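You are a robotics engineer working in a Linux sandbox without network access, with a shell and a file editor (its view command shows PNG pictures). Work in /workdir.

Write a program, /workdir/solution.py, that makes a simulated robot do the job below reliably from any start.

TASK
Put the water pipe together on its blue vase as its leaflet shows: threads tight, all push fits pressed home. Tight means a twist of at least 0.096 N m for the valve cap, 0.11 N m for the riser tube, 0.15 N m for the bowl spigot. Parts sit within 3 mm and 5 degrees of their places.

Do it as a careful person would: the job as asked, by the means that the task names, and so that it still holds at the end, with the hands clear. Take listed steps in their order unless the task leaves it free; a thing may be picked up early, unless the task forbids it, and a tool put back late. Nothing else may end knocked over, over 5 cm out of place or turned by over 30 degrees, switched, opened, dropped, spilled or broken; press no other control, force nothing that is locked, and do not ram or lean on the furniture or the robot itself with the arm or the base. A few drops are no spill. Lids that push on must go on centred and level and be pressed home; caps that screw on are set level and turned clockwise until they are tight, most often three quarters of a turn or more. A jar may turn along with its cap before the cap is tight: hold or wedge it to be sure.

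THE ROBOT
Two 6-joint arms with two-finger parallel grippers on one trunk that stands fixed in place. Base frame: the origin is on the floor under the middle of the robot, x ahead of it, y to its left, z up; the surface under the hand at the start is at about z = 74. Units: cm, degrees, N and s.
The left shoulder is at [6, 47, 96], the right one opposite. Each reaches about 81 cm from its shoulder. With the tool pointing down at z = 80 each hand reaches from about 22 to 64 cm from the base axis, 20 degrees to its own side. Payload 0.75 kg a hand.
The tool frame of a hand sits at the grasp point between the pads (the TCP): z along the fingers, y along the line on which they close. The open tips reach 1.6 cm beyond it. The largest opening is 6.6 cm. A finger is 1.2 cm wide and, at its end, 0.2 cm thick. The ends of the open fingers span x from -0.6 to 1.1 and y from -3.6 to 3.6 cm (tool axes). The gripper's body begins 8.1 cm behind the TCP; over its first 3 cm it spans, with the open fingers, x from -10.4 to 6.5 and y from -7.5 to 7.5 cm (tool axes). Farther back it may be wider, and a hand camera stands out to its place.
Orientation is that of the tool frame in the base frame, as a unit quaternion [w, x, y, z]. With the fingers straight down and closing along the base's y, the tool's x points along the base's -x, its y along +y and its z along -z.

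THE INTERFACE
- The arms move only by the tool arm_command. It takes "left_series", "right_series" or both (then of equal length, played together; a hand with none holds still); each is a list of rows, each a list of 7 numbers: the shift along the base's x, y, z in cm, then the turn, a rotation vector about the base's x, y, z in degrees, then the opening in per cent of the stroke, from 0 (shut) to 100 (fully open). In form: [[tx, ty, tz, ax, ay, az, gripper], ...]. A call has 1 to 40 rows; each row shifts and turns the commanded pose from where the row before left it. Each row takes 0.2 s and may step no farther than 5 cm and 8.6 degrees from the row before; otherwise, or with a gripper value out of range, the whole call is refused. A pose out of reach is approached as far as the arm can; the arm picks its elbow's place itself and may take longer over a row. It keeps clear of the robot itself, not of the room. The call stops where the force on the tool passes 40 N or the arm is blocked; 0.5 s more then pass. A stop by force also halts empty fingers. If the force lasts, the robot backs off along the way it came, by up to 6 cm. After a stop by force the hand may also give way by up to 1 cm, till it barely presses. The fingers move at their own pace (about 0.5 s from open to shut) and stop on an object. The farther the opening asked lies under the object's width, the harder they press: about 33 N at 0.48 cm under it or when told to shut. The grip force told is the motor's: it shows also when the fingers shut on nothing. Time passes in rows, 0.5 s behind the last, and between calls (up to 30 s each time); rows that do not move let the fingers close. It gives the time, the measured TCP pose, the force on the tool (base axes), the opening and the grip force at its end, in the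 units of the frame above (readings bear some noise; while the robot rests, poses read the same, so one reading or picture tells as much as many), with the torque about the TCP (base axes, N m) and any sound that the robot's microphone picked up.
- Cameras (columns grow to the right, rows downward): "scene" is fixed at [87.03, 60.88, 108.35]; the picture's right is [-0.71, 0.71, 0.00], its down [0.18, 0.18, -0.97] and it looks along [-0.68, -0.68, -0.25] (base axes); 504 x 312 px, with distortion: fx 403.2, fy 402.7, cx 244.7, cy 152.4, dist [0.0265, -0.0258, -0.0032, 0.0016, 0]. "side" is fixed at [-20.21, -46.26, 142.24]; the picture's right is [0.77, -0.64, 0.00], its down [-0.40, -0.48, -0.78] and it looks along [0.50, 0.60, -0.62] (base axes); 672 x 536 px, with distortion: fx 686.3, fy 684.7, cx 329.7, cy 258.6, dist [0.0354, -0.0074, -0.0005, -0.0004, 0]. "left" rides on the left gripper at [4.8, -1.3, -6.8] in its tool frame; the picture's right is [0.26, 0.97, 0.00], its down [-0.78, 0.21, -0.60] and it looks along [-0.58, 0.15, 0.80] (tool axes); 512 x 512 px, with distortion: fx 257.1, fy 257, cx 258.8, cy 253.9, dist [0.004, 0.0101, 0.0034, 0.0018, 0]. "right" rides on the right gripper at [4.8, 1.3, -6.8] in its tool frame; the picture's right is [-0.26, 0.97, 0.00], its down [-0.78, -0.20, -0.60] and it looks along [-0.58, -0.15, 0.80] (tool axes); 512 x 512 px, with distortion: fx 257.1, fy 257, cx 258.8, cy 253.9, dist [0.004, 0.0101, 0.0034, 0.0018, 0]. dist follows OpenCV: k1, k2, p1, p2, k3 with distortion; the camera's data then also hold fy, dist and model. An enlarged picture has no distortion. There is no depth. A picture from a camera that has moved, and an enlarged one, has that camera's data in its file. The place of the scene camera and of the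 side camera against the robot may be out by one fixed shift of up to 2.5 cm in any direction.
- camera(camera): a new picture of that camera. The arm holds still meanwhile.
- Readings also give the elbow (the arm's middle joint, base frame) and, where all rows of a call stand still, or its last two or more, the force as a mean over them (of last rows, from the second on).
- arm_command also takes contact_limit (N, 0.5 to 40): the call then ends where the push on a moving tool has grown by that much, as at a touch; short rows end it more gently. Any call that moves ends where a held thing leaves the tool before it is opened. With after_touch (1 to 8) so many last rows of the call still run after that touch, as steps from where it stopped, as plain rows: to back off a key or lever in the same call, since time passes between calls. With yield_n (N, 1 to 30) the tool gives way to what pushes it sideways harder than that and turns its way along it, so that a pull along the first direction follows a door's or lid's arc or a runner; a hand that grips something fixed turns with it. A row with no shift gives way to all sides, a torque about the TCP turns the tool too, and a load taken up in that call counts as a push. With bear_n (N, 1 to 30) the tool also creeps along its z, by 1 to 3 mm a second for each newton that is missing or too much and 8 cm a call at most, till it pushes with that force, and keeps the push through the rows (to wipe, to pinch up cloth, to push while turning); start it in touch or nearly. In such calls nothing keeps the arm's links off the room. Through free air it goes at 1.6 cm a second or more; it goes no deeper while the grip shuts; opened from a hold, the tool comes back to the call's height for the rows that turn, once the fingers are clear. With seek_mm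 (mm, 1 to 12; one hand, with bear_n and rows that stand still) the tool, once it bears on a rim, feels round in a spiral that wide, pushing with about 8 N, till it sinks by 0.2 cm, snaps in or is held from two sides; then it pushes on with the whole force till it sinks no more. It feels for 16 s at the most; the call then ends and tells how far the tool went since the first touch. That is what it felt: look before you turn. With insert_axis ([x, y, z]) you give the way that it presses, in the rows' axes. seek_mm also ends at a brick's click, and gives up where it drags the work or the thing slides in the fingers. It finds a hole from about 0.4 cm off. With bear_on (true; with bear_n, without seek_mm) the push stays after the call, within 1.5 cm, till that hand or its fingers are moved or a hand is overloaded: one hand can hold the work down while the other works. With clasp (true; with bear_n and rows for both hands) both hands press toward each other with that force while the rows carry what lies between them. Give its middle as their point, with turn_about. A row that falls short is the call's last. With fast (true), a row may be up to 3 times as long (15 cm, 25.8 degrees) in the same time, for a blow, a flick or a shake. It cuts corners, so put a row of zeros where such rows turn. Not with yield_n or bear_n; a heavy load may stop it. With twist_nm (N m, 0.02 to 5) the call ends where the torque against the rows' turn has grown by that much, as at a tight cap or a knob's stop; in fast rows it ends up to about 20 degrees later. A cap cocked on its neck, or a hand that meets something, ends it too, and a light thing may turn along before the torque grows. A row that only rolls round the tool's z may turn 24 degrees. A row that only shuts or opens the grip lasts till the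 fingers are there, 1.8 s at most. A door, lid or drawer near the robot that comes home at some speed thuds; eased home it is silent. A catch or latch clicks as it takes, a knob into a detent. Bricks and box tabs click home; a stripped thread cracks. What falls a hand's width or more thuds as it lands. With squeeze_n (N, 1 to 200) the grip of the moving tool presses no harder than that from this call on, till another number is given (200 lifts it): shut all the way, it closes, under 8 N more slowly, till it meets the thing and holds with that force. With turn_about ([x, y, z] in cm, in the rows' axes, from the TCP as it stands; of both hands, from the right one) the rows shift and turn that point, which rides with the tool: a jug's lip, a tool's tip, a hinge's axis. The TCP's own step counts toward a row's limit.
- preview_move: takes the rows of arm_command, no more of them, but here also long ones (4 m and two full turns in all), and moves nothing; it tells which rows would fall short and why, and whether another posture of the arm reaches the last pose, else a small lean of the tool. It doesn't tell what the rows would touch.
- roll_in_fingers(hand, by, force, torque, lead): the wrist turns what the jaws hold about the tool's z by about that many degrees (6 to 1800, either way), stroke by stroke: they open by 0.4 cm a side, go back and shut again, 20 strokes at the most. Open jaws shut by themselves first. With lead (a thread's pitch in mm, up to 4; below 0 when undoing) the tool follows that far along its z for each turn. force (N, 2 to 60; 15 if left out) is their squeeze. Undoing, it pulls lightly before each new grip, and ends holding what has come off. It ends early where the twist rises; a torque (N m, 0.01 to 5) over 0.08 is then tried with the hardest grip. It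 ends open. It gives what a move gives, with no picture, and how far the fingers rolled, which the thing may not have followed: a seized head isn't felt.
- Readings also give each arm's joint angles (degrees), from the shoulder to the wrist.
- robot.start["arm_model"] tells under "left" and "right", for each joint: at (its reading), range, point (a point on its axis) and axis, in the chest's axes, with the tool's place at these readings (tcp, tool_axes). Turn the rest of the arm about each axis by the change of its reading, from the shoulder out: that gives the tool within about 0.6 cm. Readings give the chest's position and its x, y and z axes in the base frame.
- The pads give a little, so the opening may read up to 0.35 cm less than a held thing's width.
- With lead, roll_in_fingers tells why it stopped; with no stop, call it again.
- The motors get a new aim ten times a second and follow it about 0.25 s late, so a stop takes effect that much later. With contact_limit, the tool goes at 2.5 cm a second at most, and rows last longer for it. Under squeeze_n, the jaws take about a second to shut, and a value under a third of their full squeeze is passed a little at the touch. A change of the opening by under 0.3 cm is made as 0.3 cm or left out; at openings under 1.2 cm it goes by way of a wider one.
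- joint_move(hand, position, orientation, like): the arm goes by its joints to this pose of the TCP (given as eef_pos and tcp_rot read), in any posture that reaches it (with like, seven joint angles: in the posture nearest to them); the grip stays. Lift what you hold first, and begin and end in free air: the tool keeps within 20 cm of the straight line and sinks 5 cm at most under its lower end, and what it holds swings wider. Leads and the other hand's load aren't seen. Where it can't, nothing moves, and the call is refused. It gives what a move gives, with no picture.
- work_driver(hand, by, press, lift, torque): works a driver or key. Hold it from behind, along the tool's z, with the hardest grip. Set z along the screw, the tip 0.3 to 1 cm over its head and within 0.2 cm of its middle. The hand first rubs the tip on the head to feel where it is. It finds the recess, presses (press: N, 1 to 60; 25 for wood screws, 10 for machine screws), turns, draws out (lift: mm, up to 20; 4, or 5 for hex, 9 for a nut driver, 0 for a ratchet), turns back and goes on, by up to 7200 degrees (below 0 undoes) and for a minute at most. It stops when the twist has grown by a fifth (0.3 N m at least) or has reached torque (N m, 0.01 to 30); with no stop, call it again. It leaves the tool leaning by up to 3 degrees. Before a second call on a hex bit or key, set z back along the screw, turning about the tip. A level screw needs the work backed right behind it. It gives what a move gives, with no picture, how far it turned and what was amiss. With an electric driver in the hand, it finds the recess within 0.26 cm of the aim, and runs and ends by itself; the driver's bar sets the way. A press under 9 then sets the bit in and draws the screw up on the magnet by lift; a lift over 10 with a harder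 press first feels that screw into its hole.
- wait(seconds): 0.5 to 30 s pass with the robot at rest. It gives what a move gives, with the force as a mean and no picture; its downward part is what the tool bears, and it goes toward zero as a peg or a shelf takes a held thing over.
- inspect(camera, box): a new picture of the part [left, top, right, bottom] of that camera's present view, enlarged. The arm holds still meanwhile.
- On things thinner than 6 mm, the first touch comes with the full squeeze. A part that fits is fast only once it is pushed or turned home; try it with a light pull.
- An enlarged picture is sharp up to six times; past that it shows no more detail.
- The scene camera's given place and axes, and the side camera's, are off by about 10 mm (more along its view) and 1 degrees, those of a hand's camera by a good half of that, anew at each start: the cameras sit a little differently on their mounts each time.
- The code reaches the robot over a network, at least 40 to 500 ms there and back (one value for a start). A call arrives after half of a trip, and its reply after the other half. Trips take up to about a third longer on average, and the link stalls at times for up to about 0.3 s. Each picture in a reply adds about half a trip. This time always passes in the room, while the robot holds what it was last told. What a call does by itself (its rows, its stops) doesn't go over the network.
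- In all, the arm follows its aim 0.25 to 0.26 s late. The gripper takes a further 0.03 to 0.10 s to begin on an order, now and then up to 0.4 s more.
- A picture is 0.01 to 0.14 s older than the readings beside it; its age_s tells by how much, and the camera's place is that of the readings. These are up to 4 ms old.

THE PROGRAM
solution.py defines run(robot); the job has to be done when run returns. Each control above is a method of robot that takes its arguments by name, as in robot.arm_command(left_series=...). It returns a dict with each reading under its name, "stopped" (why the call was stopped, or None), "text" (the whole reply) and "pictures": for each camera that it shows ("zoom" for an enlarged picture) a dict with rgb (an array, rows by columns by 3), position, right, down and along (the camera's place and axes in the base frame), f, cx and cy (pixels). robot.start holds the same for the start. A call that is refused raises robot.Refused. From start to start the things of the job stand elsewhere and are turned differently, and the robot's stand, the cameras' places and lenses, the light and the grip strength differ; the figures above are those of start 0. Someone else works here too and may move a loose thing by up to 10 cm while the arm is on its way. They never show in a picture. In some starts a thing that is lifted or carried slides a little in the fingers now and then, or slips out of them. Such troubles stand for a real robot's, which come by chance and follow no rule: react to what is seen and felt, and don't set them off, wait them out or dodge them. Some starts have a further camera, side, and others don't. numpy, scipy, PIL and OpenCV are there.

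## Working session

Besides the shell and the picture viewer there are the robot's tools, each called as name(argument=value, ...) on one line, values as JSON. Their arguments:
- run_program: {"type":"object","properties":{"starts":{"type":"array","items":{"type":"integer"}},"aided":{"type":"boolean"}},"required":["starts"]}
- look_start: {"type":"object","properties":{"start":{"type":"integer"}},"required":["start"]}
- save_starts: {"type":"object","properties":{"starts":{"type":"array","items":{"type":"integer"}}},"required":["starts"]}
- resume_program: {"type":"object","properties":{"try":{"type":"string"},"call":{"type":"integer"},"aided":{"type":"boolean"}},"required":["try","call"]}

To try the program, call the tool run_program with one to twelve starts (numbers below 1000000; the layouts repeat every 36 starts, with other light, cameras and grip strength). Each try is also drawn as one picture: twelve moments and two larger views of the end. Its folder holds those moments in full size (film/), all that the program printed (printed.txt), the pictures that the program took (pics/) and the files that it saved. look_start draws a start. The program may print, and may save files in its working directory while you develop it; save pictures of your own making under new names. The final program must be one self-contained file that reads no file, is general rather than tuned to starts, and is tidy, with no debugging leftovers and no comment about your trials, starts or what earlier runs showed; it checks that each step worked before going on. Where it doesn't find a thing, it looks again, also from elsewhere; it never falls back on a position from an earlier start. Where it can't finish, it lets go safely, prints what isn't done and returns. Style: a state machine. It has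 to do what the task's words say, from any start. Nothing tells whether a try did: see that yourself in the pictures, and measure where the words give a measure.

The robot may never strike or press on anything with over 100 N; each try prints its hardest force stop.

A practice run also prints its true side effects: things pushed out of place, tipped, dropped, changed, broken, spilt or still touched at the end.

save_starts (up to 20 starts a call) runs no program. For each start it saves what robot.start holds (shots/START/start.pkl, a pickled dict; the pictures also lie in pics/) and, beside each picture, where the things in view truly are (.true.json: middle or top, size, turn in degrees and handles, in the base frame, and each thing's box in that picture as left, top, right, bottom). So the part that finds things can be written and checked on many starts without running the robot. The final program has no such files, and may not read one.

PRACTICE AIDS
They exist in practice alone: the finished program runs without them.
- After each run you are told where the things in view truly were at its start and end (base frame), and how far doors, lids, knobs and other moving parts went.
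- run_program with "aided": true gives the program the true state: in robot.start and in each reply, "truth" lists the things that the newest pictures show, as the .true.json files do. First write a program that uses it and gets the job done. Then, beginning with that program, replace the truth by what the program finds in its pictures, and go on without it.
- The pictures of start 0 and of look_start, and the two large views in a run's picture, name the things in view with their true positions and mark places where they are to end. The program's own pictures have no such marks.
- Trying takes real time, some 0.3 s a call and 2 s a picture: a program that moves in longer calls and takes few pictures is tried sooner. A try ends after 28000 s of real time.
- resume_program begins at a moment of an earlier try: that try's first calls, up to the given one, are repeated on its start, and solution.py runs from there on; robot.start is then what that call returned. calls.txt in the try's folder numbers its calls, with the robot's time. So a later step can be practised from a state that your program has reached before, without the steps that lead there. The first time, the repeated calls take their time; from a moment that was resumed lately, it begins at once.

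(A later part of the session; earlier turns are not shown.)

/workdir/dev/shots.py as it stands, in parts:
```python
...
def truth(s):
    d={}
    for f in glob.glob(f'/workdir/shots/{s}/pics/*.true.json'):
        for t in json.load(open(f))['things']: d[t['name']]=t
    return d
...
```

```bash
cd /workdir; cat dev/src/a_geom.py dev/src/b_shapes.py
```

```text
import functools
import itertools
import math

import cv2
import numpy as np
from scipy import ndimage
from scipy.optimize import least_squares, linear_sum_assignment
from scipy.spatial import ConvexHull, cKDTree
from scipy.spatial.transform import Rotation

# ---------------------------------------------------------------- geometry

EX, EY, EZ = np.eye(3)
HANDS = ("left", "right")
OTHER = {"left": "right", "right": "left"}
norm = np.linalg.norm


def unit(v):
    v = np.asarray(v, float)
    return v / np.maximum(norm(v, axis=-1, keepdims=True), 1e-12)


def cross(a, b):
    a, b = np.asarray(a, float), np.asarray(b, float)
    return a[..., [1, 2, 0]] * b[..., [2, 0, 1]] - a[..., [2, 0, 1]] * b[..., [1, 2, 0]]


def rot(vector):
    """Rotation matrix of a rotation vector in degrees."""
    return cv2.Rodrigues(np.radians(np.asarray(vector, float)))[0]


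def rotvec(R):
    return Rotation.from_matrix(R).as_rotvec(degrees=True)


def angle(a, b):
    return math.degrees(math.acos(min(1.0, max(-1.0, float(unit(a) @ unit(b))))))


def swing(a, b):
    """The shortest rotation that takes direction a to direction b."""
    axis = cross(a, b)
    if norm(axis) < 1e-9:
        axis = cross(a, EX if abs(unit(a)[0]) < 0.9 else EY)
    return rot(unit(axis) * angle(a, b))


def wrap(degrees):
    return (degrees + 180.0) % 360.0 - 180.0


def heading(v):
    return math.degrees(math.atan2(v[1], v[0]))


def level(degrees):
    """The level unit vector with this heading."""
    return np.array([math.cos(math.radians(degrees)), math.sin(math.radians(degrees)), 0.0])


class Pose:
    """A rigid placement: rotation R and origin p."""

    def __init__(self, R=np.eye(3), p=(0, 0, 0)):
        self.R, self.p = np.array(R, float), np.array(p, float)

    def __matmul__(self, other):
        if isinstance(other, Pose):
            return Pose(self.R @ other.R, self.R @ other.p + self.p)
        return np.asarray(other, float) @ self.R.T + self.p

    @property
    def inv(self):
        return Pose(self.R.T, -self.R.T @ self.p)

    @property
    def axis(self):
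        return self.R[:, 2]

    def shifted(self, by):
        return Pose(self.R, self.p + by)

    def turned(self, R, about):
        return Pose(R @ self.R, R @ (self.p - about) + about)

    def toward(self, other, share):
        return Pose(rot(rotvec(other.R @ self.R.T) * share) @ self.R, self.p + (other.p - self.p) * share)


def tool_axes(azimuth, tilt=0.0, roll=0.0):
    """Fingers down, then leaning by tilt so that they point toward azimuth, then rolled."""
    return rot(EZ * azimuth) @ rot(EY * (180.0 - tilt)) @ rot(EZ * roll)


def turns(axis, a):
    """A stack of rotations by the angles a (radians) about y (axis 1) or z (axis 2)."""
    R = np.zeros(np.shape(a) + (3, 3))
    i, j = (2, 0) if axis == 1 else (0, 1)
    R[..., axis, axis] = 1.0
    R[..., i, i] = R[..., j, j] = np.cos(a)
    R[..., j, i] = np.sin(a)
    R[..., i, j] = -R[..., j, i]
    return R


class Kinematics:
    """One arm: waist, shoulder, elbow and a three-joint wrist. Takes single postures or stacks."""

    MOVING = [0, 1, 3, 4, 5, 6]

    def __init__(self, start, hand):
        model = start["arm_model"][hand]
        chest = np.array(start["chest position"])
        point = np.array(model["point"]) + chest
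        self.side = float(np.sign(model["axis"][0][2]))
        self.limits = np.array(model["range"])[self.MOVING]
        self.shoulder = point[1]
        upper = point[3] - point[1]
        self.upper = norm(upper)
        self.fore = norm(point[5] - point[3])
        self.hand = norm(np.array(model["tcp"]) + chest - point[5])
        out = upper @ level(self.side * model["at"][0])
        self.crank = math.atan2(out, upper[2]) - math.radians(model["at"][1])
        self.signs = np.array([self.side, 1, 1, self.side, 1, self.side])

    def chain(self, q):
        """Tool axes, TCP, elbow, wrist and the six joint axes."""
        a = np.moveaxis(np.radians(q) * self.signs, -1, 0)
        waist = turns(2, a[0])
        fore = waist @ turns(1, a[1] + a[2])
        rolled = fore @ turns(2, a[3])
        R = rolled @ turns(1, a[4]) @ turns(2, a[5])
        elbow = self.shoulder + self.upper * (waist @ turns(1, a[1] + self.crank))[..., 2]
        wrist = elbow + self.fore * fore[..., 2]
        axes = np.stack([waist[..., 2], waist[..., 1], waist[..., 1], fore[..., 2], rolled[..., 1], R[..., 2]], -2)
        return R, wrist + self.hand * R[..., 2], elbow, wrist, axes * self.signs[:, None]

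    def forward(self, q):
        return Pose(*self.chain(q)[:2])

    def jacobian(self, q, point=None):
        """Shift of a point on the tool (cm) and the tool's turn (degrees) for each degree of each joint."""
        _, tcp, elbow, wrist, axes = self.chain(q)
        on = np.array([self.shoulder, self.shoulder, elbow, wrist, wrist, wrist])
        return np.vstack([np.radians(cross(axes, (tcp if point is None else point) - on)).T, axes.T])

    def inverse(self, R, p, near=None):
        """Joint angles, and the room (degrees) left to the nearest limit; below 0 it is out of reach."""
        w = p - self.hand * R[..., 2] - self.shoulder
        out, far = np.hypot(w[..., 0], w[..., 1]), norm(w, axis=-1)
        bend = np.arccos(np.clip((far ** 2 - self.upper ** 2 - self.fore ** 2) / (2 * self.upper * self.fore), -1, 1))
        lean = np.arctan2(out, w[..., 2]) - np.arctan2(self.fore * np.sin(bend), self.upper + self.fore * np.cos(bend))
        waist = np.arctan2(w[..., 1], w[..., 0])
        M = np.swapaxes(turns(2, waist) @ turns(1, lean + bend), -1, -2) @ R
        roll = np.arctan2(M[..., 1, 2], M[..., 0, 2])
        pitch = np.arccos(np.clip(M[..., 2, 2], -1, 1))
        spin = np.arctan2(M[..., 1, 0] - M[..., 0, 1], M[..., 0, 0] + M[..., 1, 1]) - roll
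        q = wrap(np.degrees(np.stack([waist, lean - self.crank, bend + self.crank, roll, pitch, spin], -1)) * self.signs)
        flipped = wrap(q * [1, 1, 1, 1, -1, 1] + [0, 0, 0, 180, 0, 180])
        aim = 0.0 if near is None else np.asarray(near)[..., 3]
        q = np.where((abs(flipped[..., 3] - aim) < abs(q[..., 3] - aim))[..., None], flipped, q)
        room = np.minimum(q - self.limits[:, 0], self.limits[:, 1] - q).min(-1)
        return q, np.minimum(room, np.degrees(bend) - 10.0 - 10.0 * np.maximum(far - self.upper - self.fore, 0))


# ---------------------------------------------------------------- solids that the cameras look for

SOFT = "soft"


class Lathe:
    """A solid of revolution about z. The profile (r, z) runs out along the foot, up the side and back in.

    A corner given as (r, z, SOFT) shows no line of its own; marks are further rings that do show one.
    """

    def __init__(self, profile, at=(0, 0), marks=()):
        self.profile = np.array([corner[:2] for corner in profile], float)
        self.at = np.array([at[0], at[1], 0.0])
        self.marks = np.array(marks, float).reshape(-1, 2)
        self.a, self.b = self.profile, np.roll(self.profile, -1, 0)
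        along = unit(self.b - self.a)
        self.normal = along[:, ::-1] * [1, -1]
        self.before = np.roll(self.normal, 1, 0)
        self.sharp = np.array([len(corner) == 2 for corner in profile])

    def edges(self, eye, step):
        """Points on rims and flanks: place, tangent, outward direction, and whether they lie on an outline."""
        eye = eye - self.at
        rho, facing = math.hypot(eye[0], eye[1]) + 1e-9, math.atan2(eye[1], eye[0])
        rings = np.vstack([self.a, self.marks])
        outward = np.tile([[0.7, 0.7]], (len(self.marks), 1))
        first, second = np.vstack([self.before, outward]), np.vstack([self.normal, outward])
        sharp = np.r_[self.sharp, np.ones(len(self.marks), bool)]
        i, share = spread(2 * math.pi * rings[:, 0] / step)
        phi = share * 2 * math.pi
        sight = np.stack([rho * np.cos(phi) - rings[i, 0], eye[2] - rings[i, 1]], 1)
        front, also = (first[i] * sight).sum(1) > 0, (second[i] * sight).sum(1) > 0
        keep = (front != also) | (sharp[i] & front)
        i, phi, outline = i[keep], phi[keep] + facing, (front != also)[keep]
        rims = (revolve(rings[i], phi), np.stack([-np.sin(phi), np.cos(phi), 0 * phi], 1),
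                revolve(unit(first[i] + second[i]), phi), outline)
        cosine = (self.a[:, 0] - self.normal[:, 1] * (eye[2] - self.a[:, 1]) / np.maximum(self.normal[:, 0], 1e-6)) / rho
        length = norm(self.b - self.a, axis=1) * ((self.normal[:, 0] > 0.02) & (abs(cosine) < 1))
        i, share = spread(length / step)
        phi = facing + np.r_[np.arccos(cosine[i]), -np.arccos(cosine[i])]
        i, share = np.r_[i, i], np.r_[share, share][:, None]
        flanks = (revolve(self.a[i] + (self.b - self.a)[i] * share, phi), revolve(unit(self.b - self.a)[i], phi),
                  revolve(self.normal[i], phi), np.ones(len(i), bool))
        place, tangent, out, outline = (np.concatenate(pair) for pair in zip(rims, flanks))
        return place + self.at, tangent, out, outline

    def hides(self, points, eye):
        p = points - self.at
        d = eye - points
        nr, nz = self.normal.T
        u = (self.normal * self.a).sum(1) - p[:, 2:] * nz
        v = -d[:, 2:] * nz
        dd, pd, pp = ((x[:, :2] * y[:, :2]).sum(1)[:, None] for x, y in ((d, d), (p, d), (p, p)))
        A, B, C = nr ** 2 * dd - v * v, nr ** 2 * pd - u * v, nr ** 2 * pp - u * u
        A = np.where(abs(A) < 1e-12, 1e-12, A)
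        root = np.sqrt(np.maximum(B * B - A * C, 0))
        hit = np.zeros(len(p), bool)
        run = self.b - self.a
        for t in ((-B - root) / A, (-B + root) / A):
            r = np.sqrt(np.maximum(pp + t * (2 * pd + t * dd), 0)) - self.a[:, 0]
            z = p[:, 2:] + t * d[:, 2:] - self.a[:, 1]
            s = r * run[:, 0] + z * run[:, 1]
            hit |= ((t > 0) & (t < 1) & (s > 0) & (s < (run ** 2).sum(1)) & (abs(r * nr + z * nz) < 1e-4)).any(1)
        return hit

    def surface(self, step):
        i, share = spread(norm(self.b - self.a, axis=1) / step + 0.5)
        rings = self.a[i] + (self.b - self.a)[i] * share[:, None]
        j, share = spread(2 * math.pi * rings[:, 0] / step)
        return revolve(rings[j], share * 2 * math.pi) + self.at, revolve(self.normal[i][j], share * 2 * math.pi)


class Hull:
    """A convex solid, given by its corners."""

    def __init__(self, corners, crease=50.0):
        hull = ConvexHull(np.array(corners, float))
        self.triangles = hull.points[hull.simplices]
        self.normals = hull.equations[:, :3]
        self.planes = np.unique(hull.equations.round(6), axis=0)
        rows = [(*hull.points[np.delete(hull.simplices[f], k)], self.normals[f], self.normals[g])
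                for f, beside in enumerate(hull.neighbors) for k, g in enumerate(beside)
                if g > f and self.normals[f] @ self.normals[g] < 0.9999]
        self.a, self.b, self.first, self.second = np.array(rows).transpose(1, 0, 2)
        self.sharp = (self.first * self.second).sum(1) < math.cos(math.radians(crease))

    def edges(self, eye, step):
        front, also = ((eye - self.a) * self.first).sum(1) > 0, ((eye - self.a) * self.second).sum(1) > 0
        i, share = spread(norm(self.b - self.a, axis=1) / step * ((front != also) | (self.sharp & front)))
        run = (self.b - self.a)[i]
        return self.a[i] + run * share[:, None], unit(run), unit(self.first + self.second)[i], (front != also)[i]

    def hides(self, points, eye):
        here = points @ self.planes[:, :3].T + self.planes[:, 3]
        change = here - (self.planes[:, :3] @ eye + self.planes[:, 3])
        t = here / np.where(abs(change) < 1e-9, 1e-9, change)
        return np.where(change > -1e-9, t, 0).max(1, initial=0) < np.where(change <= -1e-9, t, 1).min(1, initial=1)

    def surface(self, step):
        low, high = self.triangles.min((0, 1)), self.triangles.max((0, 1))
        grid = np.stack(np.meshgrid(*(np.linspace(a, b, int((b - a) / step) + 2) for a, b in zip(low, high))), -1)
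        grid = grid.reshape(-1, 3)
        height = grid @ self.planes[:, :3].T + self.planes[:, 3]
        near = abs(height.max(1)) < 0.45 * step
        normal = self.planes[height.argmax(1)[near], :3]
        return grid[near] - normal * height.max(1)[near, None], normal


def spread(counts):
    """For items cut into about these many pieces: each piece's item, and the share of the item at its middle."""
    counts = np.round(counts).astype(int)
    i = np.repeat(np.arange(len(counts)), counts)
    return i, (np.arange(len(i)) - (np.cumsum(counts) - counts)[i] + 0.5) / counts[i]


def revolve(rz, phi):
    return np.stack([rz[:, 0] * np.cos(phi), rz[:, 0] * np.sin(phi), rz[:, 1]], 1)


def block(x, y, z, bevel=0.0):
    corners = np.array(list(itertools.product(x, y, z)), float)
    inward = np.sign(corners.mean(0) - corners) * bevel
    return Hull(np.vstack([corners + inward * (1 - axis) for axis in np.eye(3)]) if bevel else corners)


class Shape:
    """A rigid thing made of solids."""

    def __init__(self, *solids):
        self.solids = solids
        self.round = len(solids) == 1 and isinstance(solids[0], Lathe)
        self.samples = {}

    def edges(self, eye, step):
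        found = [np.concatenate(x) for x in zip(*(solid.edges(eye, step) for solid in self.solids))]
        seen = ~self.hides(found[0] + 0.02 * found[2], eye)
        return [x[seen] for x in found]

    def hides(self, points, eye):
        return np.any([solid.hides(points, eye) for solid in self.solids], 0)

    def surface(self, step):
        if step not in self.samples:
            self.samples[step] = [np.concatenate(x) for x in zip(*(solid.surface(step) for solid in self.solids))]
        return self.samples[step]

    def middle(self):
        points = self.surface(0.25)[0]
        return np.array([0, 0, (points[:, 2].min() + points[:, 2].max()) / 2])

    def radius(self):
        return norm(self.surface(0.25)[0] - self.middle, axis=1).max()
```

```bash
cd /workdir; cat dev/src/c_parts.py dev/src/d_vision.py
```

```text
# ---------------------------------------------------------------- the kit (cm; z runs up each part as it is fitted)

S = SOFT
PORT = 4.11
SHAPES = {
    "vase": Shape(Lathe([(0, 0), (5.05, 0), (5.89, 0.85, S), (6.02, 2.7, S), (5.35, 5.0, S), (3.74, 6.98, S),
                         (2.635, 8.61), (2.635, 10.5), (2.195, 10.5), (2.15, 10.2, S), (2.15, 8.0, S), (0, 8.0)],
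                        marks=[(6.02, 1.98), (6.05, 2.62)])),
    "white seal": Shape(Lathe([(1.7, 0), (2.05, 0), (2.125, 0.2, S), (2.125, 1.6), (2.65, 1.6), (2.65, 2.5),
                               (1.8, 2.5), (1.7, 2.2, S)])),
    "hub": Shape(Lathe([(0, 0), (0.42, 0), (0.5, 0.2, S), (0.5, 6.68), (1.5, 6.68), (1.69, 7.08, S), (1.69, 8.5),
                        (2.44, 8.5), (2.595, 8.66), (2.595, 10.6), (0.39, 10.6), (0.39, 11.35, S), (0.3, 11.45),
                        (0, 11.45)]),
                 block((-5.37, 5.37), (-1.2, 1.2), (9.02, 10.59), 0.12),
                 Lathe([(0, 10.6), (0.89, 10.6), (0.89, 11.92), (0.7, 11.92), (0.7, 10.7, S), (0, 10.7)], (-PORT, 0)),
                 Lathe([(0, 10.6), (1.15, 10.6), (1.15, 12.11), (0.9, 12.11), (0.9, 10.7, S), (0, 10.7)], (PORT, 0))),
    "ball": Shape(Lathe([(0.6 * math.sin(a), 0.6 - 0.6 * math.cos(a), S) for a in np.linspace(0, math.pi, 13)])),
    "black seal": Shape(Lathe([(0.5, 0), (0.75, 0), (0.812, 0.2, S), (0.812, 1.0), (1.148, 1.0), (1.148, 1.8),
                               (0.612, 1.8), (0.5, 1.5, S)])),
    "valve cap": Shape(Lathe([(0, 0), (1.29, 0), (1.29, 1.8), (1.095, 2.0), (0, 2.0)])),
    "hose spigot": Shape(Lathe([(0, 0), (0.39, 0), (0.49, 0.23, S), (0.49, 1.3), (0.8, 1.3), (0.94, 1.44), (0.94, 2.36),
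                                (0.8, 2.5), (0.66, 2.5), (0.66, 3.81, S), (0.48, 4.1), (0, 4.1)],
                               marks=[(0.685, z) for z in (2.89, 3.09, 3.39, 3.59)])),
    "riser": Shape(Lathe([(0, 0.9), (0.4, 0.9, S), (0.4, 0.2, S), (0.5, 0), (1.396, 0), (1.396, 1.5), (0.496, 1.5),
                          (0.496, 7.39, S), (0.39, 7.51), (0.39, 8.25, S), (0.28, 8.4), (0, 8.4)])),
    "collar": Shape(Lathe([(0.53, 0), (1.783, 0), (1.783, 0.31, S), (1.095, 2.6), (0.53, 2.6)])),
    "bead": Shape(Lathe([(0.54, 0.2, S), (0.63, 0), (1.08, 0), (1.76, 0.7, S), (1.91, 1.5, S), (1.76, 2.3, S),
                         (1.08, 3.0), (0.63, 3.0), (0.54, 2.8, S)])),
    "dish": Shape(Lathe([(0.54, 0), (4.98, 0), (5.99, 1.59), (5.72, 1.59), (4.79, 0.26), (0.54, 0.26)])),
    "bowl spigot": Shape(Lathe([(0, 0.9), (0.4, 0.9, S), (0.4, 0.2, S), (0.5, 0), (1.348, 0), (1.348, 1.3), (0.79, 1.3),
                                (0.79, 2.6, S), (0.694, 2.8), (0, 2.8)], marks=[(0.393, 2.81)])),
    "orange seal": Shape(Lathe([(0.815, 0), (1.597, 0), (1.597, 0.79), (1.177, 0.79), (1.177, 1.68, S), (1.08, 2.0),
                                (0.815, 2.0)])),
    "head": Shape(Lathe([(0, 0), (1.787, 0), (1.787, 1.77, S), (1.688, 2.4), (2.687, 3.8), (2.687, 5.2), (2.228, 5.2),
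                         (2.228, 3.7), (0, 3.7)])),
    "lid": Shape(Lathe([(0, 0), (2.05, 0), (2.05, 0.65), (2.8, 0.65), (2.8, 0.95), (1.73, 1.58, S), (0.4, 1.62),
                        (0.4, 2.09), (0.57, 2.09), (0.885, 2.39), (0.885, 2.98), (0.6, 3.29), (0, 3.29)])),
}
RACK = Shape(block((-2.6, 2.6), (-8.0, 8.0), (0, 0.8)), block((2.6, 5.7), (-2.0, 2.0), (0, 0.8)),
             block((5.7, 10.3), (-2.3, 2.3), (0, 8.7)),
             Lathe([(0, 0.8), (0.65, 0.8), (0.65, 2.35), (0, 2.35)]),
             *(Lathe([(0, 0.8), (0.35, 0.8), (0.35, 1.8), (0, 1.8)], (0, y)) for y in (-5.6, 5.6)))


# ---------------------------------------------------------------- fitting solids to pictures

class View:
    """A picture without distortion. Its pose is the camera's, with x right, y down and z ahead."""

    BINS = 12

    def __init__(self, rgb, f, cx, cy, pose):
        self.rgb, self.f, self.centre, self.pose = rgb, f, np.array([cx, cy], float), pose
        self.size = np.array(rgb.shape[1::-1])
        self.smaller, self.source = {1: self}, (self, 1)

    @classmethod
    def of(cls, picture):
        rgb, f, cx, cy = np.asarray(picture["rgb"], np.uint8), picture["f"], picture["cx"], picture["cy"]
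        if picture.get("dist") is not None:
            lens = np.array([[f, 0, cx], [0, picture.get("fy", f), cy], [0, 0, 1]])
            plain = np.array([[f, 0, cx], [0, f, cy], [0, 0, 1]])
            maps = cv2.initUndistortRectifyMap(lens, np.array(picture["dist"], float), None, plain,
                                               rgb.shape[1::-1], cv2.CV_32FC1)
            rgb = cv2.remap(rgb, *maps, cv2.INTER_CUBIC, borderMode=cv2.BORDER_REPLICATE)
        axes = np.array([picture["right"], picture["down"], picture["along"]], float).T
        return cls(rgb, f, cx, cy, Pose(Rotation.from_matrix(axes).as_matrix(), picture["position"]))

    def shrunk(self, factor):
        factor = int(np.clip(round(factor), 1, 8))
        if factor not in self.smaller:
            self.smaller[factor] = View(pooled(self.rgb, factor), self.f / factor,
                                        *((self.centre + 0.5) / factor - 0.5), self.pose)
            self.smaller[factor].source = self, factor
        return self.smaller[factor]

    def project(self, points):
        return self.f * points[..., :2] / np.maximum(points[..., 2:], 0.1) + self.centre

    def ray(self, uv):
        xy = (np.asarray(uv, float) - self.centre) / self.f
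        return unit(np.concatenate([xy, np.ones_like(xy[..., :1])], -1))

    def holds(self, uv, margin=2):
        return ((uv >= margin) & (uv <= self.size - 1 - margin)).all(-1)

    def tone(self):
        """The colours on a scale on which equal contrasts count alike in light and shade."""
        return cv2.GaussianBlur(100 * np.log(self.rgb.astype(np.float32) + 40), (0, 0), 0.7)

    def grain(self):
        """The picture's noise, as the slope that it causes where the picture is smoothest."""
        slope = (self.tone[:, 2:] - self.tone[:, :-2]) / 2
        rough = cv2.blur(((slope - cv2.blur(slope, (7, 7))) ** 2).mean(2), (15, 15))
        return max(math.sqrt(np.percentile(rough[::5, ::5], 25)), 0.1)

    def crisp(self):
        """The pixels on crisp edges, which soft shadows and highlights lack: rows, columns, clearness, direction."""
        gx, gy = (cv2.Sobel(self.tone, cv2.CV_32F, 1 - k, k, scale=0.125) for k in (0, 1))
        sx, sy = (g - cv2.GaussianBlur(g, (0, 0), 2.5) for g in (gx, gy))
        mean = np.full((1, 3), 1 / 3, np.float32)
        xx, xy, yy, own = (cv2.transform(x, mean) for x in (gx * gx, gx * gy, gy * gy, gx * sx + gy * sy))
        slope = np.sqrt(xx + yy) + 1e-6
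        own = np.minimum(1.5 * own / slope, slope)
        v, u = np.nonzero((own > 1.8 * self.grain)[1:-1, 1:-1])
        v, u = v + 1, u + 1
        direction = np.arctan2(*(cv2.blur(x, (3, 3))[v, u] for x in (2 * xy, xx - yy))) / 2
        du, dv = np.round(np.cos(direction)).astype(int), np.round(np.sin(direction)).astype(int)
        ridge = (slope[v, u] >= slope[v + dv, u + du]) & (slope[v, u] >= slope[v - dv, u - du])
        v, u = v[ridge], u[ridge]
        return v, u, 1 / (1 + (2.6 * self.grain / own[v, u]) ** 4 + (0.7 / own[v, u]) ** 2), direction[ridge]

    def response(self):
        """For each edge direction, how clearly each pixel lies on or beside such an edge (0 to 1)."""
        source, factor = self.source
        v, u, clear, direction = source.crisp
        maps = []
        for k in range(self.BINS):
            full = np.zeros(source.size[::-1], np.float32)
            full[v, u] = clear * np.maximum(np.cos(2 * direction - 2 * math.pi * k / self.BINS), 0) ** 4
            maps.append(np.tanh(3.5 * factor * cv2.GaussianBlur(pooled(full, factor), (0, 0), 1.0)))
        return np.stack(maps)


def pooled(image, factor):
    h, w = image.shape[0] // factor, image.shape[1] // factor
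    return cv2.resize(image[:h * factor, :w * factor], (w, h), interpolation=cv2.INTER_AREA)


def sample(image, uv):
    uv = uv.astype(np.float32)
    return cv2.remap(image, uv[..., 0], uv[..., 1], cv2.INTER_LINEAR, borderMode=cv2.BORDER_REPLICATE)


class Outline:
    """The edges of a shape as a view would show them. Poses are in the camera's frame."""

    def __init__(self, view, shape, pose, blockers=(), spacing=3.0):
        step = spacing * max((pose @ shape.middle)[2], 3.0) / view.f
        place, tangent, _, outline = shape.edges(pose.inv.p, max(step, shape.radius / 70))
        points, tangent = pose @ place, tangent @ pose.R.T
        seen = view.holds(view.project(points)) & (points[:, 2] > 0.5)
        for other, where in blockers:
            if seen.any() and in_line(shape, pose, other, where):
                seen[seen] = ~other.hides(where.inv @ points[seen], where.inv.p)
        self.share = seen.mean() if len(seen) else 0.0
        self.points, tangent, self.outer = points[seen], tangent[seen], outline[seen]
        self.uv = view.project(self.points)
        self.normal = unit(view.project(self.points + 0.01 * tangent) - self.uv)[:, ::-1] * [1, -1]
        self.weight = np.where(self.outer, 1.0, 0.7)
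        self.breadth = min(2.5, 0.25 * spacing / step)


def in_line(shape, pose, other, where):
    a, b = pose @ shape.middle, where @ other.middle
    if norm(b) <= other.radius or norm(a) <= shape.radius:
        return True
    cone = math.degrees(math.asin(shape.radius / norm(a)) + math.asin(other.radius / norm(b)))
    return angle(a, b) < cone and norm(b) - other.radius < norm(a) + shape.radius


def slide(view, outline, reach):
    """The score of an outline at every shift of up to reach pixels."""
    total = np.zeros((2 * reach + 1, 2 * reach + 1), np.float32)
    bins = np.round(np.arctan2(outline.normal[:, 1], outline.normal[:, 0]) / math.pi * View.BINS).astype(int) % View.BINS
    response, (w, h) = view.response, view.size
    corners = np.round(outline.uv).astype(int) - reach
    for (u, v), k, weight in zip(corners.tolist(), bins.tolist(), outline.weight.tolist()):
        u0, v0, u1, v1 = max(u, 0), max(v, 0), min(u + 2 * reach + 1, w), min(v + 2 * reach + 1, h)
        total[v0 - v:v1 - v, u0 - u:u1 - u] += weight * response[k, v0:v1, u0:u1]
    return total / (outline.weight.sum() + 3.0)


def search(view, shape, pose, reach, blockers=(), keep=1):
    """The best places for a shape within reach cm across the line of sight, as (score, pose)."""
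    middle = pose @ shape.middle
    small = view.shrunk(view.f / middle[2] * min(shape.radius, 2.5) / 22)
    outline = Outline(small, shape, pose, blockers, 2.0)
    pixels = int(np.clip(reach * small.f / middle[2], 2, 150))
    score = slide(small, outline, pixels)
    v, u = np.nonzero(score >= cv2.dilate(score, np.ones((7, 7), np.uint8)))
    value = score[v, u] - 0.04 * ((u - pixels) ** 2 + (v - pixels) ** 2) / pixels ** 2
    found = []
    for i in np.argsort(-value)[:keep]:
        ray = small.ray(small.project(middle) + [u[i] - pixels, v[i] - pixels])
        found.append((float(value[i]), pose.turned(swing(middle, ray), np.zeros(3))))
    return found


def edges_near(view, outline, reach, most=5):
    """For each outline point, the offsets (pixels) of the clearest edges along its normal, and their clearness."""
    steps = np.arange(-reach - 4, reach + 5)
    across = outline.uv[:, None] + outline.normal[:, None] * steps[:, None]
    along = outline.normal[:, None, ::-1] * [1, -1]
    lines = [sample(view.tone, across + k * along) for k in outline.breadth * np.array([-1, -0.5, 0, 0.5, 1])]
    mean = sum(lines) / 5
    rise = (mean[:, 2:] - mean[:, :-2]) / 2
    slope = np.sqrt((rise ** 2).mean(2))
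    low, mid, high = slope[:, 2:-4], slope[:, 3:-3] + 1e-6, slope[:, 4:-2]
    own = np.clip(mid - (rise[:, 3:-3] * (rise[:, :-6] + rise[:, 6:])).mean(2) / (2 * mid), 1e-3, mid + 1e-3)
    askew = (((lines[4] - lines[0])[:, 4:-4] / (2 * outline.breadth)) ** 2).mean(2)
    clear = ((mid >= low) & (mid > high)) / (1 + (2.0 * view.grain / own) ** 4 + 0.35 / own + 8 * askew / mid ** 2)
    offset = steps[4:-4] + np.clip(0.5 * (high - low) / np.maximum(2 * mid - low - high, 1e-6), -0.5, 0.5)
    best = np.argsort(-clear * np.exp(-0.3 * (offset / reach) ** 2), 1)[:, :most]
    return np.take_along_axis(offset, best, 1), np.take_along_axis(clear, best, 1)


def difference(pose, other, point):
    """The shift of a body point (cm) and the turn (degrees) from the other pose to this one."""
    return np.r_[pose @ point - other @ point, np.degrees(cv2.Rodrigues(pose.R @ other.R.T)[0].ravel())]


def nudged(pose, change, point):
    return pose.turned(rot(change[3:]), pose @ point).shifted(change[:3])


def spun_like(pose, other):
    """A round thing's pose, turned about its own axis to be as like the other pose as it can."""
    return Pose(swing(other.axis, pose.axis) @ other.R, pose.p)


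class Fit:
    """A shape drawn onto the edges of a view, starting from a guess that is trusted to slack (cm, degrees)."""

    def __init__(self, view, shape, guess, blockers=(), slack=(1.0, 6.0), begin=None):
        self.view, self.shape, self.pose = view, shape, begin or guess
        self.score, self.share, self.root, self.rest = 0.0, 0.0, np.zeros((6, 6)), np.zeros(6)
        prior = np.diag(np.repeat(slack, 3) ** -2.0)
        size = view.f / max((guess @ shape.middle)[2], 3.0) * min(shape.radius, 2.5)
        self.fine = max(1.0, size / 110)
        for width in (size / 18, size / 40, size / 80, 0):
            if not self.improve(max(width, self.fine), guess, prior, blockers):
                self.score = 0.0
                break

    def improve(self, width, guess, prior, blockers):
        outline = self.outline = Outline(self.view, self.shape, self.pose, blockers, max(3.0, 1.5 * width))
        if len(outline.uv) < 8:
            return False
        offset, clear = edges_near(self.view, outline, int(2.5 * width) + 1)
        X, n = outline.points, outline.normal
        pull = np.c_[n, -(n * X[:, :2]).sum(1) / X[:, 2]] * self.view.f / X[:, 2:]
        J = np.c_[pull, np.radians(cross(X - self.pose @ self.shape.middle, pull))]
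        strayed = difference(self.pose, guess, self.shape.middle)
        change = np.zeros(6)
        for scale in np.linspace(width, max(0.6 * width, self.fine), 6):
            votes = clear * np.exp(-0.5 * (((J @ change)[:, None] - offset) / scale) ** 2) + 1e-9
            aim = (votes ** 2 * offset).sum(1) / (votes ** 2).sum(1)
            weight = outline.weight * votes.max(1) * min(1.0, 40.0 / len(X)) / (0.7 * scale) ** 2
            H, g = J.T @ (J * weight[:, None]), J.T @ (weight * aim)
            change = np.linalg.solve(H + prior, g - prior @ strayed)
        self.pose = nudged(self.pose, change, self.shape.middle)
        self.agreement = votes.max(1)
        self.score = float((self.agreement * outline.weight).sum() / (outline.weight.sum() + 2.0))
        self.share = outline.share
        self.root = np.linalg.cholesky(H + 1e-6 * np.eye(6)).T
        self.rest = np.linalg.solve(self.root.T, g - H @ change)
        return True

    def misfit(self, pose):
        """Six numbers, in standard deviations, that tell how badly another pose suits the same edges."""
        if self.shape.round:
            pose = spun_like(pose, self.pose)
        return self.root @ difference(pose, self.pose, self.shape.middle) - self.rest


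def find(view, shape, guess, reach, blockers=(), slack=(1.0, 6.0), tries=2):
    starts = search(view, shape, guess, reach, blockers, tries)
    fits = [Fit(view, shape, guess, blockers, slack, pose) for score, pose in starts if score >= starts[0][0] - 0.12]
    return max(fits, key=lambda fit: fit.score)
```

```bash
cd /workdir; cat dev/lib.py dev/exp/common.py dev/calfinger.py dev/shots.py; cat dev/armfit.py
```

```text
import glob,pickle,json,sys,os,time
os.environ.setdefault('OPENBLAS_NUM_THREADS','1')
for _f in sorted(glob.glob('/workdir/dev/src/*.py')): exec(compile(open(_f).read(),_f,'exec'))
np.set_printoptions(precision=2,suppress=True,linewidth=200)
def load_pic(path):
    p=json.load(open(path[:-4]+'.json')); p={k:(np.array(v) if isinstance(v,list) else v) for k,v in p.items()}
    p['rgb']=cv2.imread(path)[...,::-1].copy(); return p
def montage(ims,cols,path,size=None):
    if size: ims=[cv2.resize(i,(size,size*i.shape[0]//i.shape[1]),interpolation=cv2.INTER_AREA) for i in ims]
    h=max(i.shape[0] for i in ims);w=max(i.shape[1] for i in ims)
    W=np.zeros((-(-len(ims)//cols)*h,cols*w,3),np.uint8)
    for k,i in enumerate(ims): W[k//cols*h:k//cols*h+i.shape[0],k%cols*w:k%cols*w+i.shape[1]]=i
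    cv2.imwrite(path,W[...,::-1])
def draw(view,shape,pose,im=None,blockers=(),col=(0,255,0),k=1):
    if im is None: im=cv2.resize(view.rgb,None,fx=k,fy=k,interpolation=cv2.INTER_CUBIC)
    o=Outline(view,shape,pose,blockers,4/k)
    for (u,v),t in zip((o.uv+.5)*k-.5,o.outer): cv2.circle(im,(int(u*16),int(v*16)),10,col if t else (255,0,255),-1,cv2.LINE_AA,4)
    return im
def crop(view,shape,pose,size=400,blockers=()):
    uv=view.project(pose@shape.surface(.25)[0]); lo,hi=uv.min(0),uv.max(0); s=(hi-lo).max()*1.15; c=(lo+hi)/2; k=size/s
    M=np.array([[k,0,size/2-k*c[0]],[0,k,size/2-k*c[1]]])
    v=View(cv2.warpAffine(view.rgb,M,(size,size),flags=cv2.INTER_CUBIC),view.f*k,*(M@np.r_[view.centre,1]),view.pose)
    return np.ascontiguousarray(draw(v,shape,pose,blockers=blockers)[::-1,::-1])
def label(im,t): cv2.putText(im,t,(3,14),0,.45,(255,255,0),1); return im
NAME={'water pipe vase':'vase','large white seal':'white seal','water pipe hub':'hub','valve ball':'ball','small black seal':'black seal','valve cap':'valve cap','hose spigot':'hose spigot','riser tube':'riser','brass collar':'collar','green stem bead':'bead','coal dish':'dish','bowl spigot':'bowl spigot','orange bowl seal':'orange seal','clay pipe head':'head','coal lid':'lid'}

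import pickle, time
LOG=open('log.txt','w')
def log(*a): print(*a,file=LOG,flush=True)
np.set_printoptions(precision=2,suppress=True,linewidth=200)
def read_pose(r,h):
    q=r[h+'_tcp_rot']; return Pose(Rotation.from_quat([q[1],q[2],q[3],q[0]]).as_matrix(),r[h+'_eef_pos'])
class Simple:
    def __init__(s,robot,h):
        s.robot,s.h=robot,h; s.k=Kinematics(robot.start,h); s.take(robot.start); s.qc=s.q.copy(); s.cmd=s.k.forward(s.qc); s.g=100
    def take(s,r):
        s.r=r; s.q=np.array(r[s.h+'_joint angles'])[s.k.MOVING]; s.pose=read_pose(r,s.h); return r
    def rows(s,poses,**kw):
        rows=[]
        for P in poses:
            rows.append(list(P.p-s.cmd.p)+list(rotvec(P.R@s.cmd.R.T))+[s.g]); s.cmd=P
        for i in range(0,len(rows),40):
            r=s.take(s.robot.arm_command(**{s.h+'_series':rows[i:i+40]},**kw))
            if r['stopped'] or any('reach' in k for k in r): log('!!',r['stopped'],[(k,r[k]) for k in r if 'reach' in k])
        return r
    def goq(s,q,n=None,still=0):
        if n is None:
            Q=s.qc+(q-s.qc)*np.linspace(0,1,21)[:,None]; P=[s.k.forward(x) for x in Q]
            n=int(max(max(norm(a.p-b.p)/3.5,norm(rotvec(a.R@b.R.T))/8) for a,b in zip(P,P[1:]))*20)+1
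        r=s.rows([s.k.forward(s.qc+(q-s.qc)*min(1,(i+1)/n)) for i in range(n+still)]); s.qc=np.array(q); return r
    def jm(s,q):
        P=s.k.forward(q);x,y,z,w=Rotation.from_matrix(P.R).as_quat()
        r=s.take(s.robot.joint_move(hand=s.h,position=list(P.p),orientation=[w,x,y,z],like=list(np.insert(q,2,0))));s.qc=np.array(q);s.cmd=P;return r
from lib import *
import shots
def read_pose(r,h):
    q=r[h+'_tcp_rot']; return Pose(Rotation.from_quat([q[1],q[2],q[3],q[0]]).as_matrix(),r[h+'_eef_pos'])
ST=[shots.start(s) for s in sorted(map(int,os.listdir('../shots')))]
MOUNT={}
for h in HANDS:
    L=[read_pose(s,h).inv@View.of(s['pictures'][h]).pose for s in ST]
    MOUNT[h]=Pose(Rotation.from_matrix([l.R for l in L]).mean().as_matrix(),np.mean([l.p for l in L],0)); print(h,MOUNT[h].p.tolist(),MOUNT[h].R.round(4).tolist(),np.std([l.p for l in L],0))
F,G,J=pickle.load(open('../runs/010_start4/more.pkl','rb'))
def fingers(w,zt=1.6,x0=-.3,x1=.9,y0=0,y1=.2,X0=-2.2,X1=2.2,Y0=.45,Y1=2.0):
    return Shape(*[Hull([(x,s*(w/2+y),zt) for x in(x0,x1) for y in (y0,y1)]+[(x,s*(w/2+y),-3.4) for x in(X0,X1) for y in (Y0,Y1)]) for s in (1,-1)])
if __name__=='__main__':
    ims=[]
    for i in (0,1,2,3,8,10):
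        h,w,_,full,zoom=F[i]; v=View.of(full); im=(255*(v.rgb/255)**.5).astype(np.uint8)
        ims.append(draw(v,fingers(w),MOUNT[h].inv,im))
    montage(ims,3,'../pics/m2.png')
import json,glob,pickle
def truth(s):
    d={}
    for f in glob.glob(f'/workdir/shots/{s}/pics/*.true.json'):
        for t in json.load(open(f))['things']: d[t['name']]=t
    return d
def start(s): return pickle.load(open(f'/workdir/shots/{s}/start.pkl','rb'))
from lib import *
import shots
O=pickle.load(open('armerr.pkl','rb'))
for h in HANDS:
    k=Kinematics(shots.start(15),h); D=[o for o in O if o[1]==h and '15' in o[0]]
    C=Pose(*D[0][6]).inv@Pose(*D[0][4])
    def feats(o):
        q=o[2]; R,tcp,el,wr,ax=k.chain(q); on=[k.shoulder,k.shoulder,el,wr,wr,wr]
        ms=[((k.shoulder+el)/2,.8,1),((el+wr)/2,.7,2),(Pose(R,tcp)@np.array([-1.2,0,-12.]),.9,5)]
        return np.array([sum(m*cross(c-on[j],-EZ)@ax[j] for c,m,l in ms if l>=j) for j in range(6)])*.098
    G=[feats(o) for o in D]
    B={'off':(6,3),'mount':(6,.6),'grav':(6,.5),'gsign':(6,.5),'dir':(6,.3),'base':(6,.5),'gain':(6,.5)}
    for use in (['off'],['off','mount'],['off','mount','grav'],['off','mount','grav','dir'],['off','mount','grav','gsign'],['off','mount','grav','base'],['off','mount','grav','gain'],list(B)):
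        def split(x):
            d={};i=0
            for b in B:
                d[b]=x[i:i+B[b][0]] if b in use else np.zeros(B[b][0]); i+=B[b][0]*(b in use)
            return d
        def res(x):
            d=split(x); r=[]
            for o,g in zip(D,G):
                q=o[2]; dq=d['off']+d['grav']*g+d['gsign']*np.tanh(g/.05)+d['dir']*np.tanh((o[3]-q-[0,-.85,-.4,0,0,0])/.15)+d['gain']*(q-[40,20,100,0,60,0])/60
                P=Pose(rot(d['base'][3:]),d['base'][:3]+k.shoulder)@Pose(p=-k.shoulder)@k.forward(q+dq)@k.forward(q).inv@Pose(*o[4])@Pose(rot(d['mount'][3:]),d['mount'][:3])
                r.append(difference(P,Pose(*o[5]),np.array([0,-9,25.]))/[.05,.05,.05,.2,.2,.2])
            return np.concatenate(r+[d[b]/B[b][1] for b in use])
        s=least_squares(res,np.zeros(sum(B[b][0] for b in use)))
        r=s.fun[:6*len(D)].reshape(-1,6)*[.05,.05,.05,.2,.2,.2]
        print(h,use[-1],round(s.cost),r.std(0),{b:v for b,v in split(s.x).items() if b in (use[-1],) or len(use) in (3,7) and b in use})
```

View /workdir/start0/pics/000_scene.png

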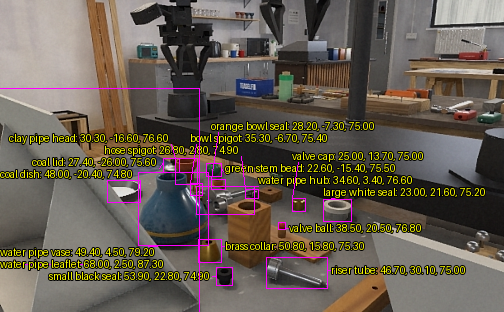

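View /workdir/start0/pics/000_side.png

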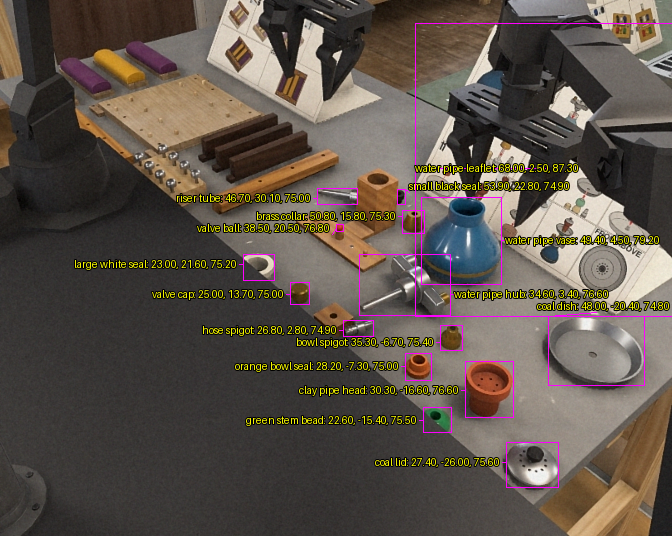

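```bash
cd /workdir/dev; cat exp/photos2.py; python3 -c "
import shots,json
import numpy as np
t=shots.truth(0)
for k,v in t.items(): print({a:b for a,b in v.items() if a!='box'})
for s in range(36):
    t=shots.truth(s); c=t['water pipe vase']['centre']
    print(s,np.round(c[:2]),round(np.hypot(c[0]-6,c[1]-47)),round(np.hypot(c[0]-6,c[1]+47)),end=' | ')
"; ls ../runs/010_start4 ../runs/010_start4/film
```

```text
def run(robot):
    rng=np.random.default_rng(1)
    A={h:Simple(robot,h) for h in HANDS}
    T={t['name']:t for t in robot.start['truth'] if t['name'] not in('dome stud','oak cap rail','water pipe leaflet')}
    park=np.array([10,-25,105,0,100,0.])
    for h in HANDS: log(A[h].jm(park)['text'])
    D=[]
    for h in HANDS:
        a=A[h]; P=robot.start['pictures'][h]
        C=read_pose(robot.start,h).inv@Pose(np.array([P['right'],P['down'],P['along']]).T,P['position'])
        ray=C.R@unit([0,-.35,1])
        for n,t in T.items():
            c=np.array(t['centre'])
            if not(h=='left' and ('hub' in n or 'ball' in n)): continue
            if 'ball' in n: c=c+[4,0,0]; t=dict(t,size=[16])
            for tilt in ((62,30,5) if not('hub' in n or 'hose' in n or 'riser' in n) else (62,45,30,30,15,5,5,-15,-15)):
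                for k in range(3000):
                    R=tool_axes(heading(c-a.k.shoulder)+rng.uniform(-70,70),tilt-k*.01); d=rng.uniform(17,24+k*.01)+max(t['size'])*.5
                    p=c-R@ray*d-R@C.p
                    q,room=a.k.inverse(R,p); cam=Pose(R,p)@C.p
                    if room<4 or abs(q[3])>75 or min(p[2]-1,cam[2])<88.5 or p[0]<16 or p[0]>T['valve ball']['centre'][0]+16: continue
                    if abs(q[4])<12: continue
                    bad=False
                    for m,o in list(T.items())+[('st',{'centre':np.add(T['valve ball']['centre'],[8,0,1]),'size':[9]})]:
                        if m==n or (m=='st' and c[2]>76.7) or 'ball' in n: continue
                        e=np.array(o['centre'])-cam; u=unit(c-cam)
                        if e@u<d and norm(cross(e,u))<(max(o['size'])+min(5,max(t['size'])))/2: bad=True
                    if not bad: break
                else: log('no view',n,tilt); continue
                mid=(a.qc+q)/2; mid[1]-=12; a.goq(mid); a.goq(q,still=5)
                r=robot.camera(camera=h); V={'hand':h,'q':a.q,'qc':q,'pose':(a.pose.R,a.pose.p),'full':r['pictures'][h],'name':n,'truth':r['truth']}
                b=[x.get('box') for x in r['truth'] if x['name']==n]
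                if len(D)==0: log(r['truth'][:2],list(r))
                if b and b[0]:
                    b=b[0];u,v=(b[0]+b[2])/2,(b[1]+b[3])/2; s=max(43,max(b[2]-b[0],b[3]-b[1])*.6)
                else:
                    u,v=258.8,253.9-.35*257; s=max(t['size'])*.65*257/d*1.1+28
                s=int(max(s,43));u=int(np.clip(u,s,512-s));v=int(np.clip(v,s,512-s))
                V['zoom']=robot.inspect(camera=h,box=[u-s,v-s,u+s,v+s])['pictures']['zoom']; D.append(V)
        mid=(a.qc+park)/2; mid[1]-=12; a.goq(mid); a.goq(park)
    F=[]
    for h in HANDS:
        a=A[h]
        for g in (100,70,40,15,0,100):
            a.g=g; r=a.goq(a.qc,n=4); F.append((h,r[h+'_width'],(a.pose.R,a.pose.p),robot.camera(camera=h)['pictures'][h],robot.inspect(camera=h,box=[120,120,400,400])['pictures']['zoom']))
    G=[]
    a,b=A['right'],A['left']
    b.goq(b.k.inverse(tool_axes(-90,75),np.array([32,12,101.]))[0])
    for az,g in ((0,100),(90,100),(90,30),(90,0),(180,100),(180,0),(45,100)):
        a.g=g
        a.goq(a.k.inverse(tool_axes(az),np.array([32,-18,94.]))[0],still=4)
        G.append(((a.pose.R,a.pose.p),a.r['right_width'],robot.inspect(camera='left',box=[110,50,330,270])['pictures']['zoom'],robot.inspect(camera='left',box=[170,50,290,170])['pictures']['zoom']))
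    b.goq(park)
    J=[]
    for base in ([36,-12,96.],[30,-25,92.]):
        q0=a.k.inverse(tool_axes(45),np.array(base))[0]; a.jm(q0); J.append((a.qc,a.q,a.r['time'],a.r['right_force'],0))
        for i in range(40):
            n=[2,3,6][i%3]; a.goq(q0+rng.normal(size=6)*[.3,1,.6,1.5][i//10],n=n); J.append((a.qc,a.q,a.r['time'],a.r['right_force'],n))
    pickle.dump((F,G,J),open('more.pkl','wb'))
    pickle.dump((D,T,robot.start['arm_model']),open('views.pkl','wb'))
{'name': 'water pipe vase', 'centre': [49.4, 4.5, 79.2], 'size': [12.2, 12.2, 10.5], 'yaw': 179.0, 'tilt': 0, 'foot_top_z': [74.0, 84.5]}
{'name': 'valve ball', 'centre': [38.5, 20.5, 76.8], 'size': [1.2, 1.2, 1.2], 'yaw': -90.0, 'tilt': 0, 'foot_top_z': [76.2, 77.4]}
{'name': 'brass collar', 'centre': [50.8, 15.8, 75.3], 'size': [3.6, 3.6, 2.6], 'yaw': -3.0, 'tilt': 0, 'foot_top_z': [74.0, 76.6]}
{'name': 'green stem bead', 'centre': [22.6, -15.4, 75.5], 'size': [3.9, 3.9, 3.0], 'yaw': 27.0, 'tilt': 0, 'foot_top_z': [74.0, 77.0]}
{'name': 'coal dish', 'centre': [48.0, -20.4, 74.8], 'size': [12.0, 12.0, 1.6], 'yaw': -86.0, 'tilt': 0, 'foot_top_z': [74.0, 75.6]}
{'name': 'coal lid', 'centre': [27.4, -26.0, 75.6], 'size': [5.6, 5.6, 3.3], 'yaw': 111.0, 'tilt': 0, 'foot_top_z': [74.0, 77.3]}
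{'name': 'large white seal', 'centre': [23.0, 21.6, 75.2], 'size': [5.3, 5.3, 2.5], 'yaw': 116.0, 'tilt': 0, 'foot_top_z': [74.0, 76.5]}
{'name': 'water pipe hub', 'centre': [34.6, 3.4, 76.6], 'size': [10.8, 5.2, 12.1], 'yaw': 83.0, 'tilt': 90, 'foot_top_z': [73.2, 80.0]}
{'name': 'valve cap', 'centre': [25.0, 13.7, 75.0], 'size': [2.6, 2.6, 2.0], 'yaw': 55.0, 'tilt': 0, 'foot_top_z': [74.0, 76.0]}
{'name': 'small black seal', 'centre': [53.9, 22.8, 74.9], 'size': [2.3, 2.3, 1.8], 'yaw': -12.0, 'tilt': 0, 'foot_top_z': [74.0, 75.8]}
{'name': 'hose spigot', 'centre': [26.8, 2.8, 74.9], 'size': [1.9, 1.9, 4.1], 'yaw': 163.0, 'tilt': 90, 'foot_top_z': [74.0, 75.9]}
{'name': 'riser tube', 'centre': [46.7, 30.1, 75.0], 'size': [2.8, 2.8, 8.4], 'yaw': 163.0, 'tilt': 99, 'foot_top_z': [72.8, 77.2]}
{'name': 'bowl spigot', 'centre': [35.3, -6.7, 75.4], 'size': [2.7, 2.7, 2.8], 'yaw': -5.0, 'tilt': 0, 'foot_top_z': [74.0, 76.8]}
{'name': 'orange bowl seal', 'centre': [28.2, -7.3, 75.0], 'size': [3.2, 3.2, 2.0], 'yaw': 17.0, 'tilt': 0, 'foot_top_z': [74.0, 76.0]}
{'name': 'clay pipe head', 'centre': [30.3, -16.6, 76.6], 'size': [5.4, 5.4, 5.2], 'yaw': -99.0, 'tilt': 0, 'foot_top_z': [74.0, 79.2]}
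{'name': 'water pipe leaflet', 'centre': [68.0, 2.5, 87.3], 'size': [42.0, 19.3, 26.5], 'yaw': -93.0, 'tilt': 0, 'foot_top_z': [74.0, 100.5]}
0 [49.  4.] 61 67 | 1 [60. -5.] 75 69 | 2 [42. 17.] 47 73 | 3 [ 49. -22.] 81 50 | 4 [50. -3.] 67 62 | 5 [55. -4.] 70 66 | 6 [ 41. -14.] 70 48 | 7 [43.  2.] 59 61 | 8 [ 53. -17.] 80 56 | 9 [ 47. -16.] 75 52 | 10 [54.  3.] 65 70 | 11 [50. -4.] 68 62 | 12 [45. -2.] 63 59 | 13 [50. -7.] 70 60 | 14 [41. -2.] 60 57 | 15 [55. -2.] 69 67 | 16 [49. -1.] 65 63 | 17 [46. -2.] 63 60 | 18 [51. -6.] 70 61 | 19 [ 49. -13.] 74 55 | 20 [50. -6.] 69 60 | 21 [ 46. -12.] 72 53 | 22 [50.  7.] 60 70 | 23 [45. -3.] 64 59 | 24 [ 41. -14.] 70 48 | 25 [55. -4.] 71 65 | 26 [46.  2.] 61 63 | 27 [52. -8.] 72 60 | 28 [40.  7.] 53 64 | 29 [56.  2.] 67 70 | 30 [48.  2.] 62 64 | 31 [40.  1.] 57 59 | 32 [47.  3.] 60 65 | 33 [43. -5.] 64 56 | 34 [ 49. -18.] 77 52 | 35 [52. -5.] 69 62 | ../runs/010_start4:
calls.txt
film
film.png
log.txt
more.pkl
pics
printed.txt
solution.py
views.pkl

../runs/010_start4/film:
00_0s.png
01_18s.png
02_37s.png
03_58s.png
04_75s.png
05_92s.png
06_120s.png
07_148s.png
08_175s.png
09_207s.png
10_243s.png
11_280s.png
```

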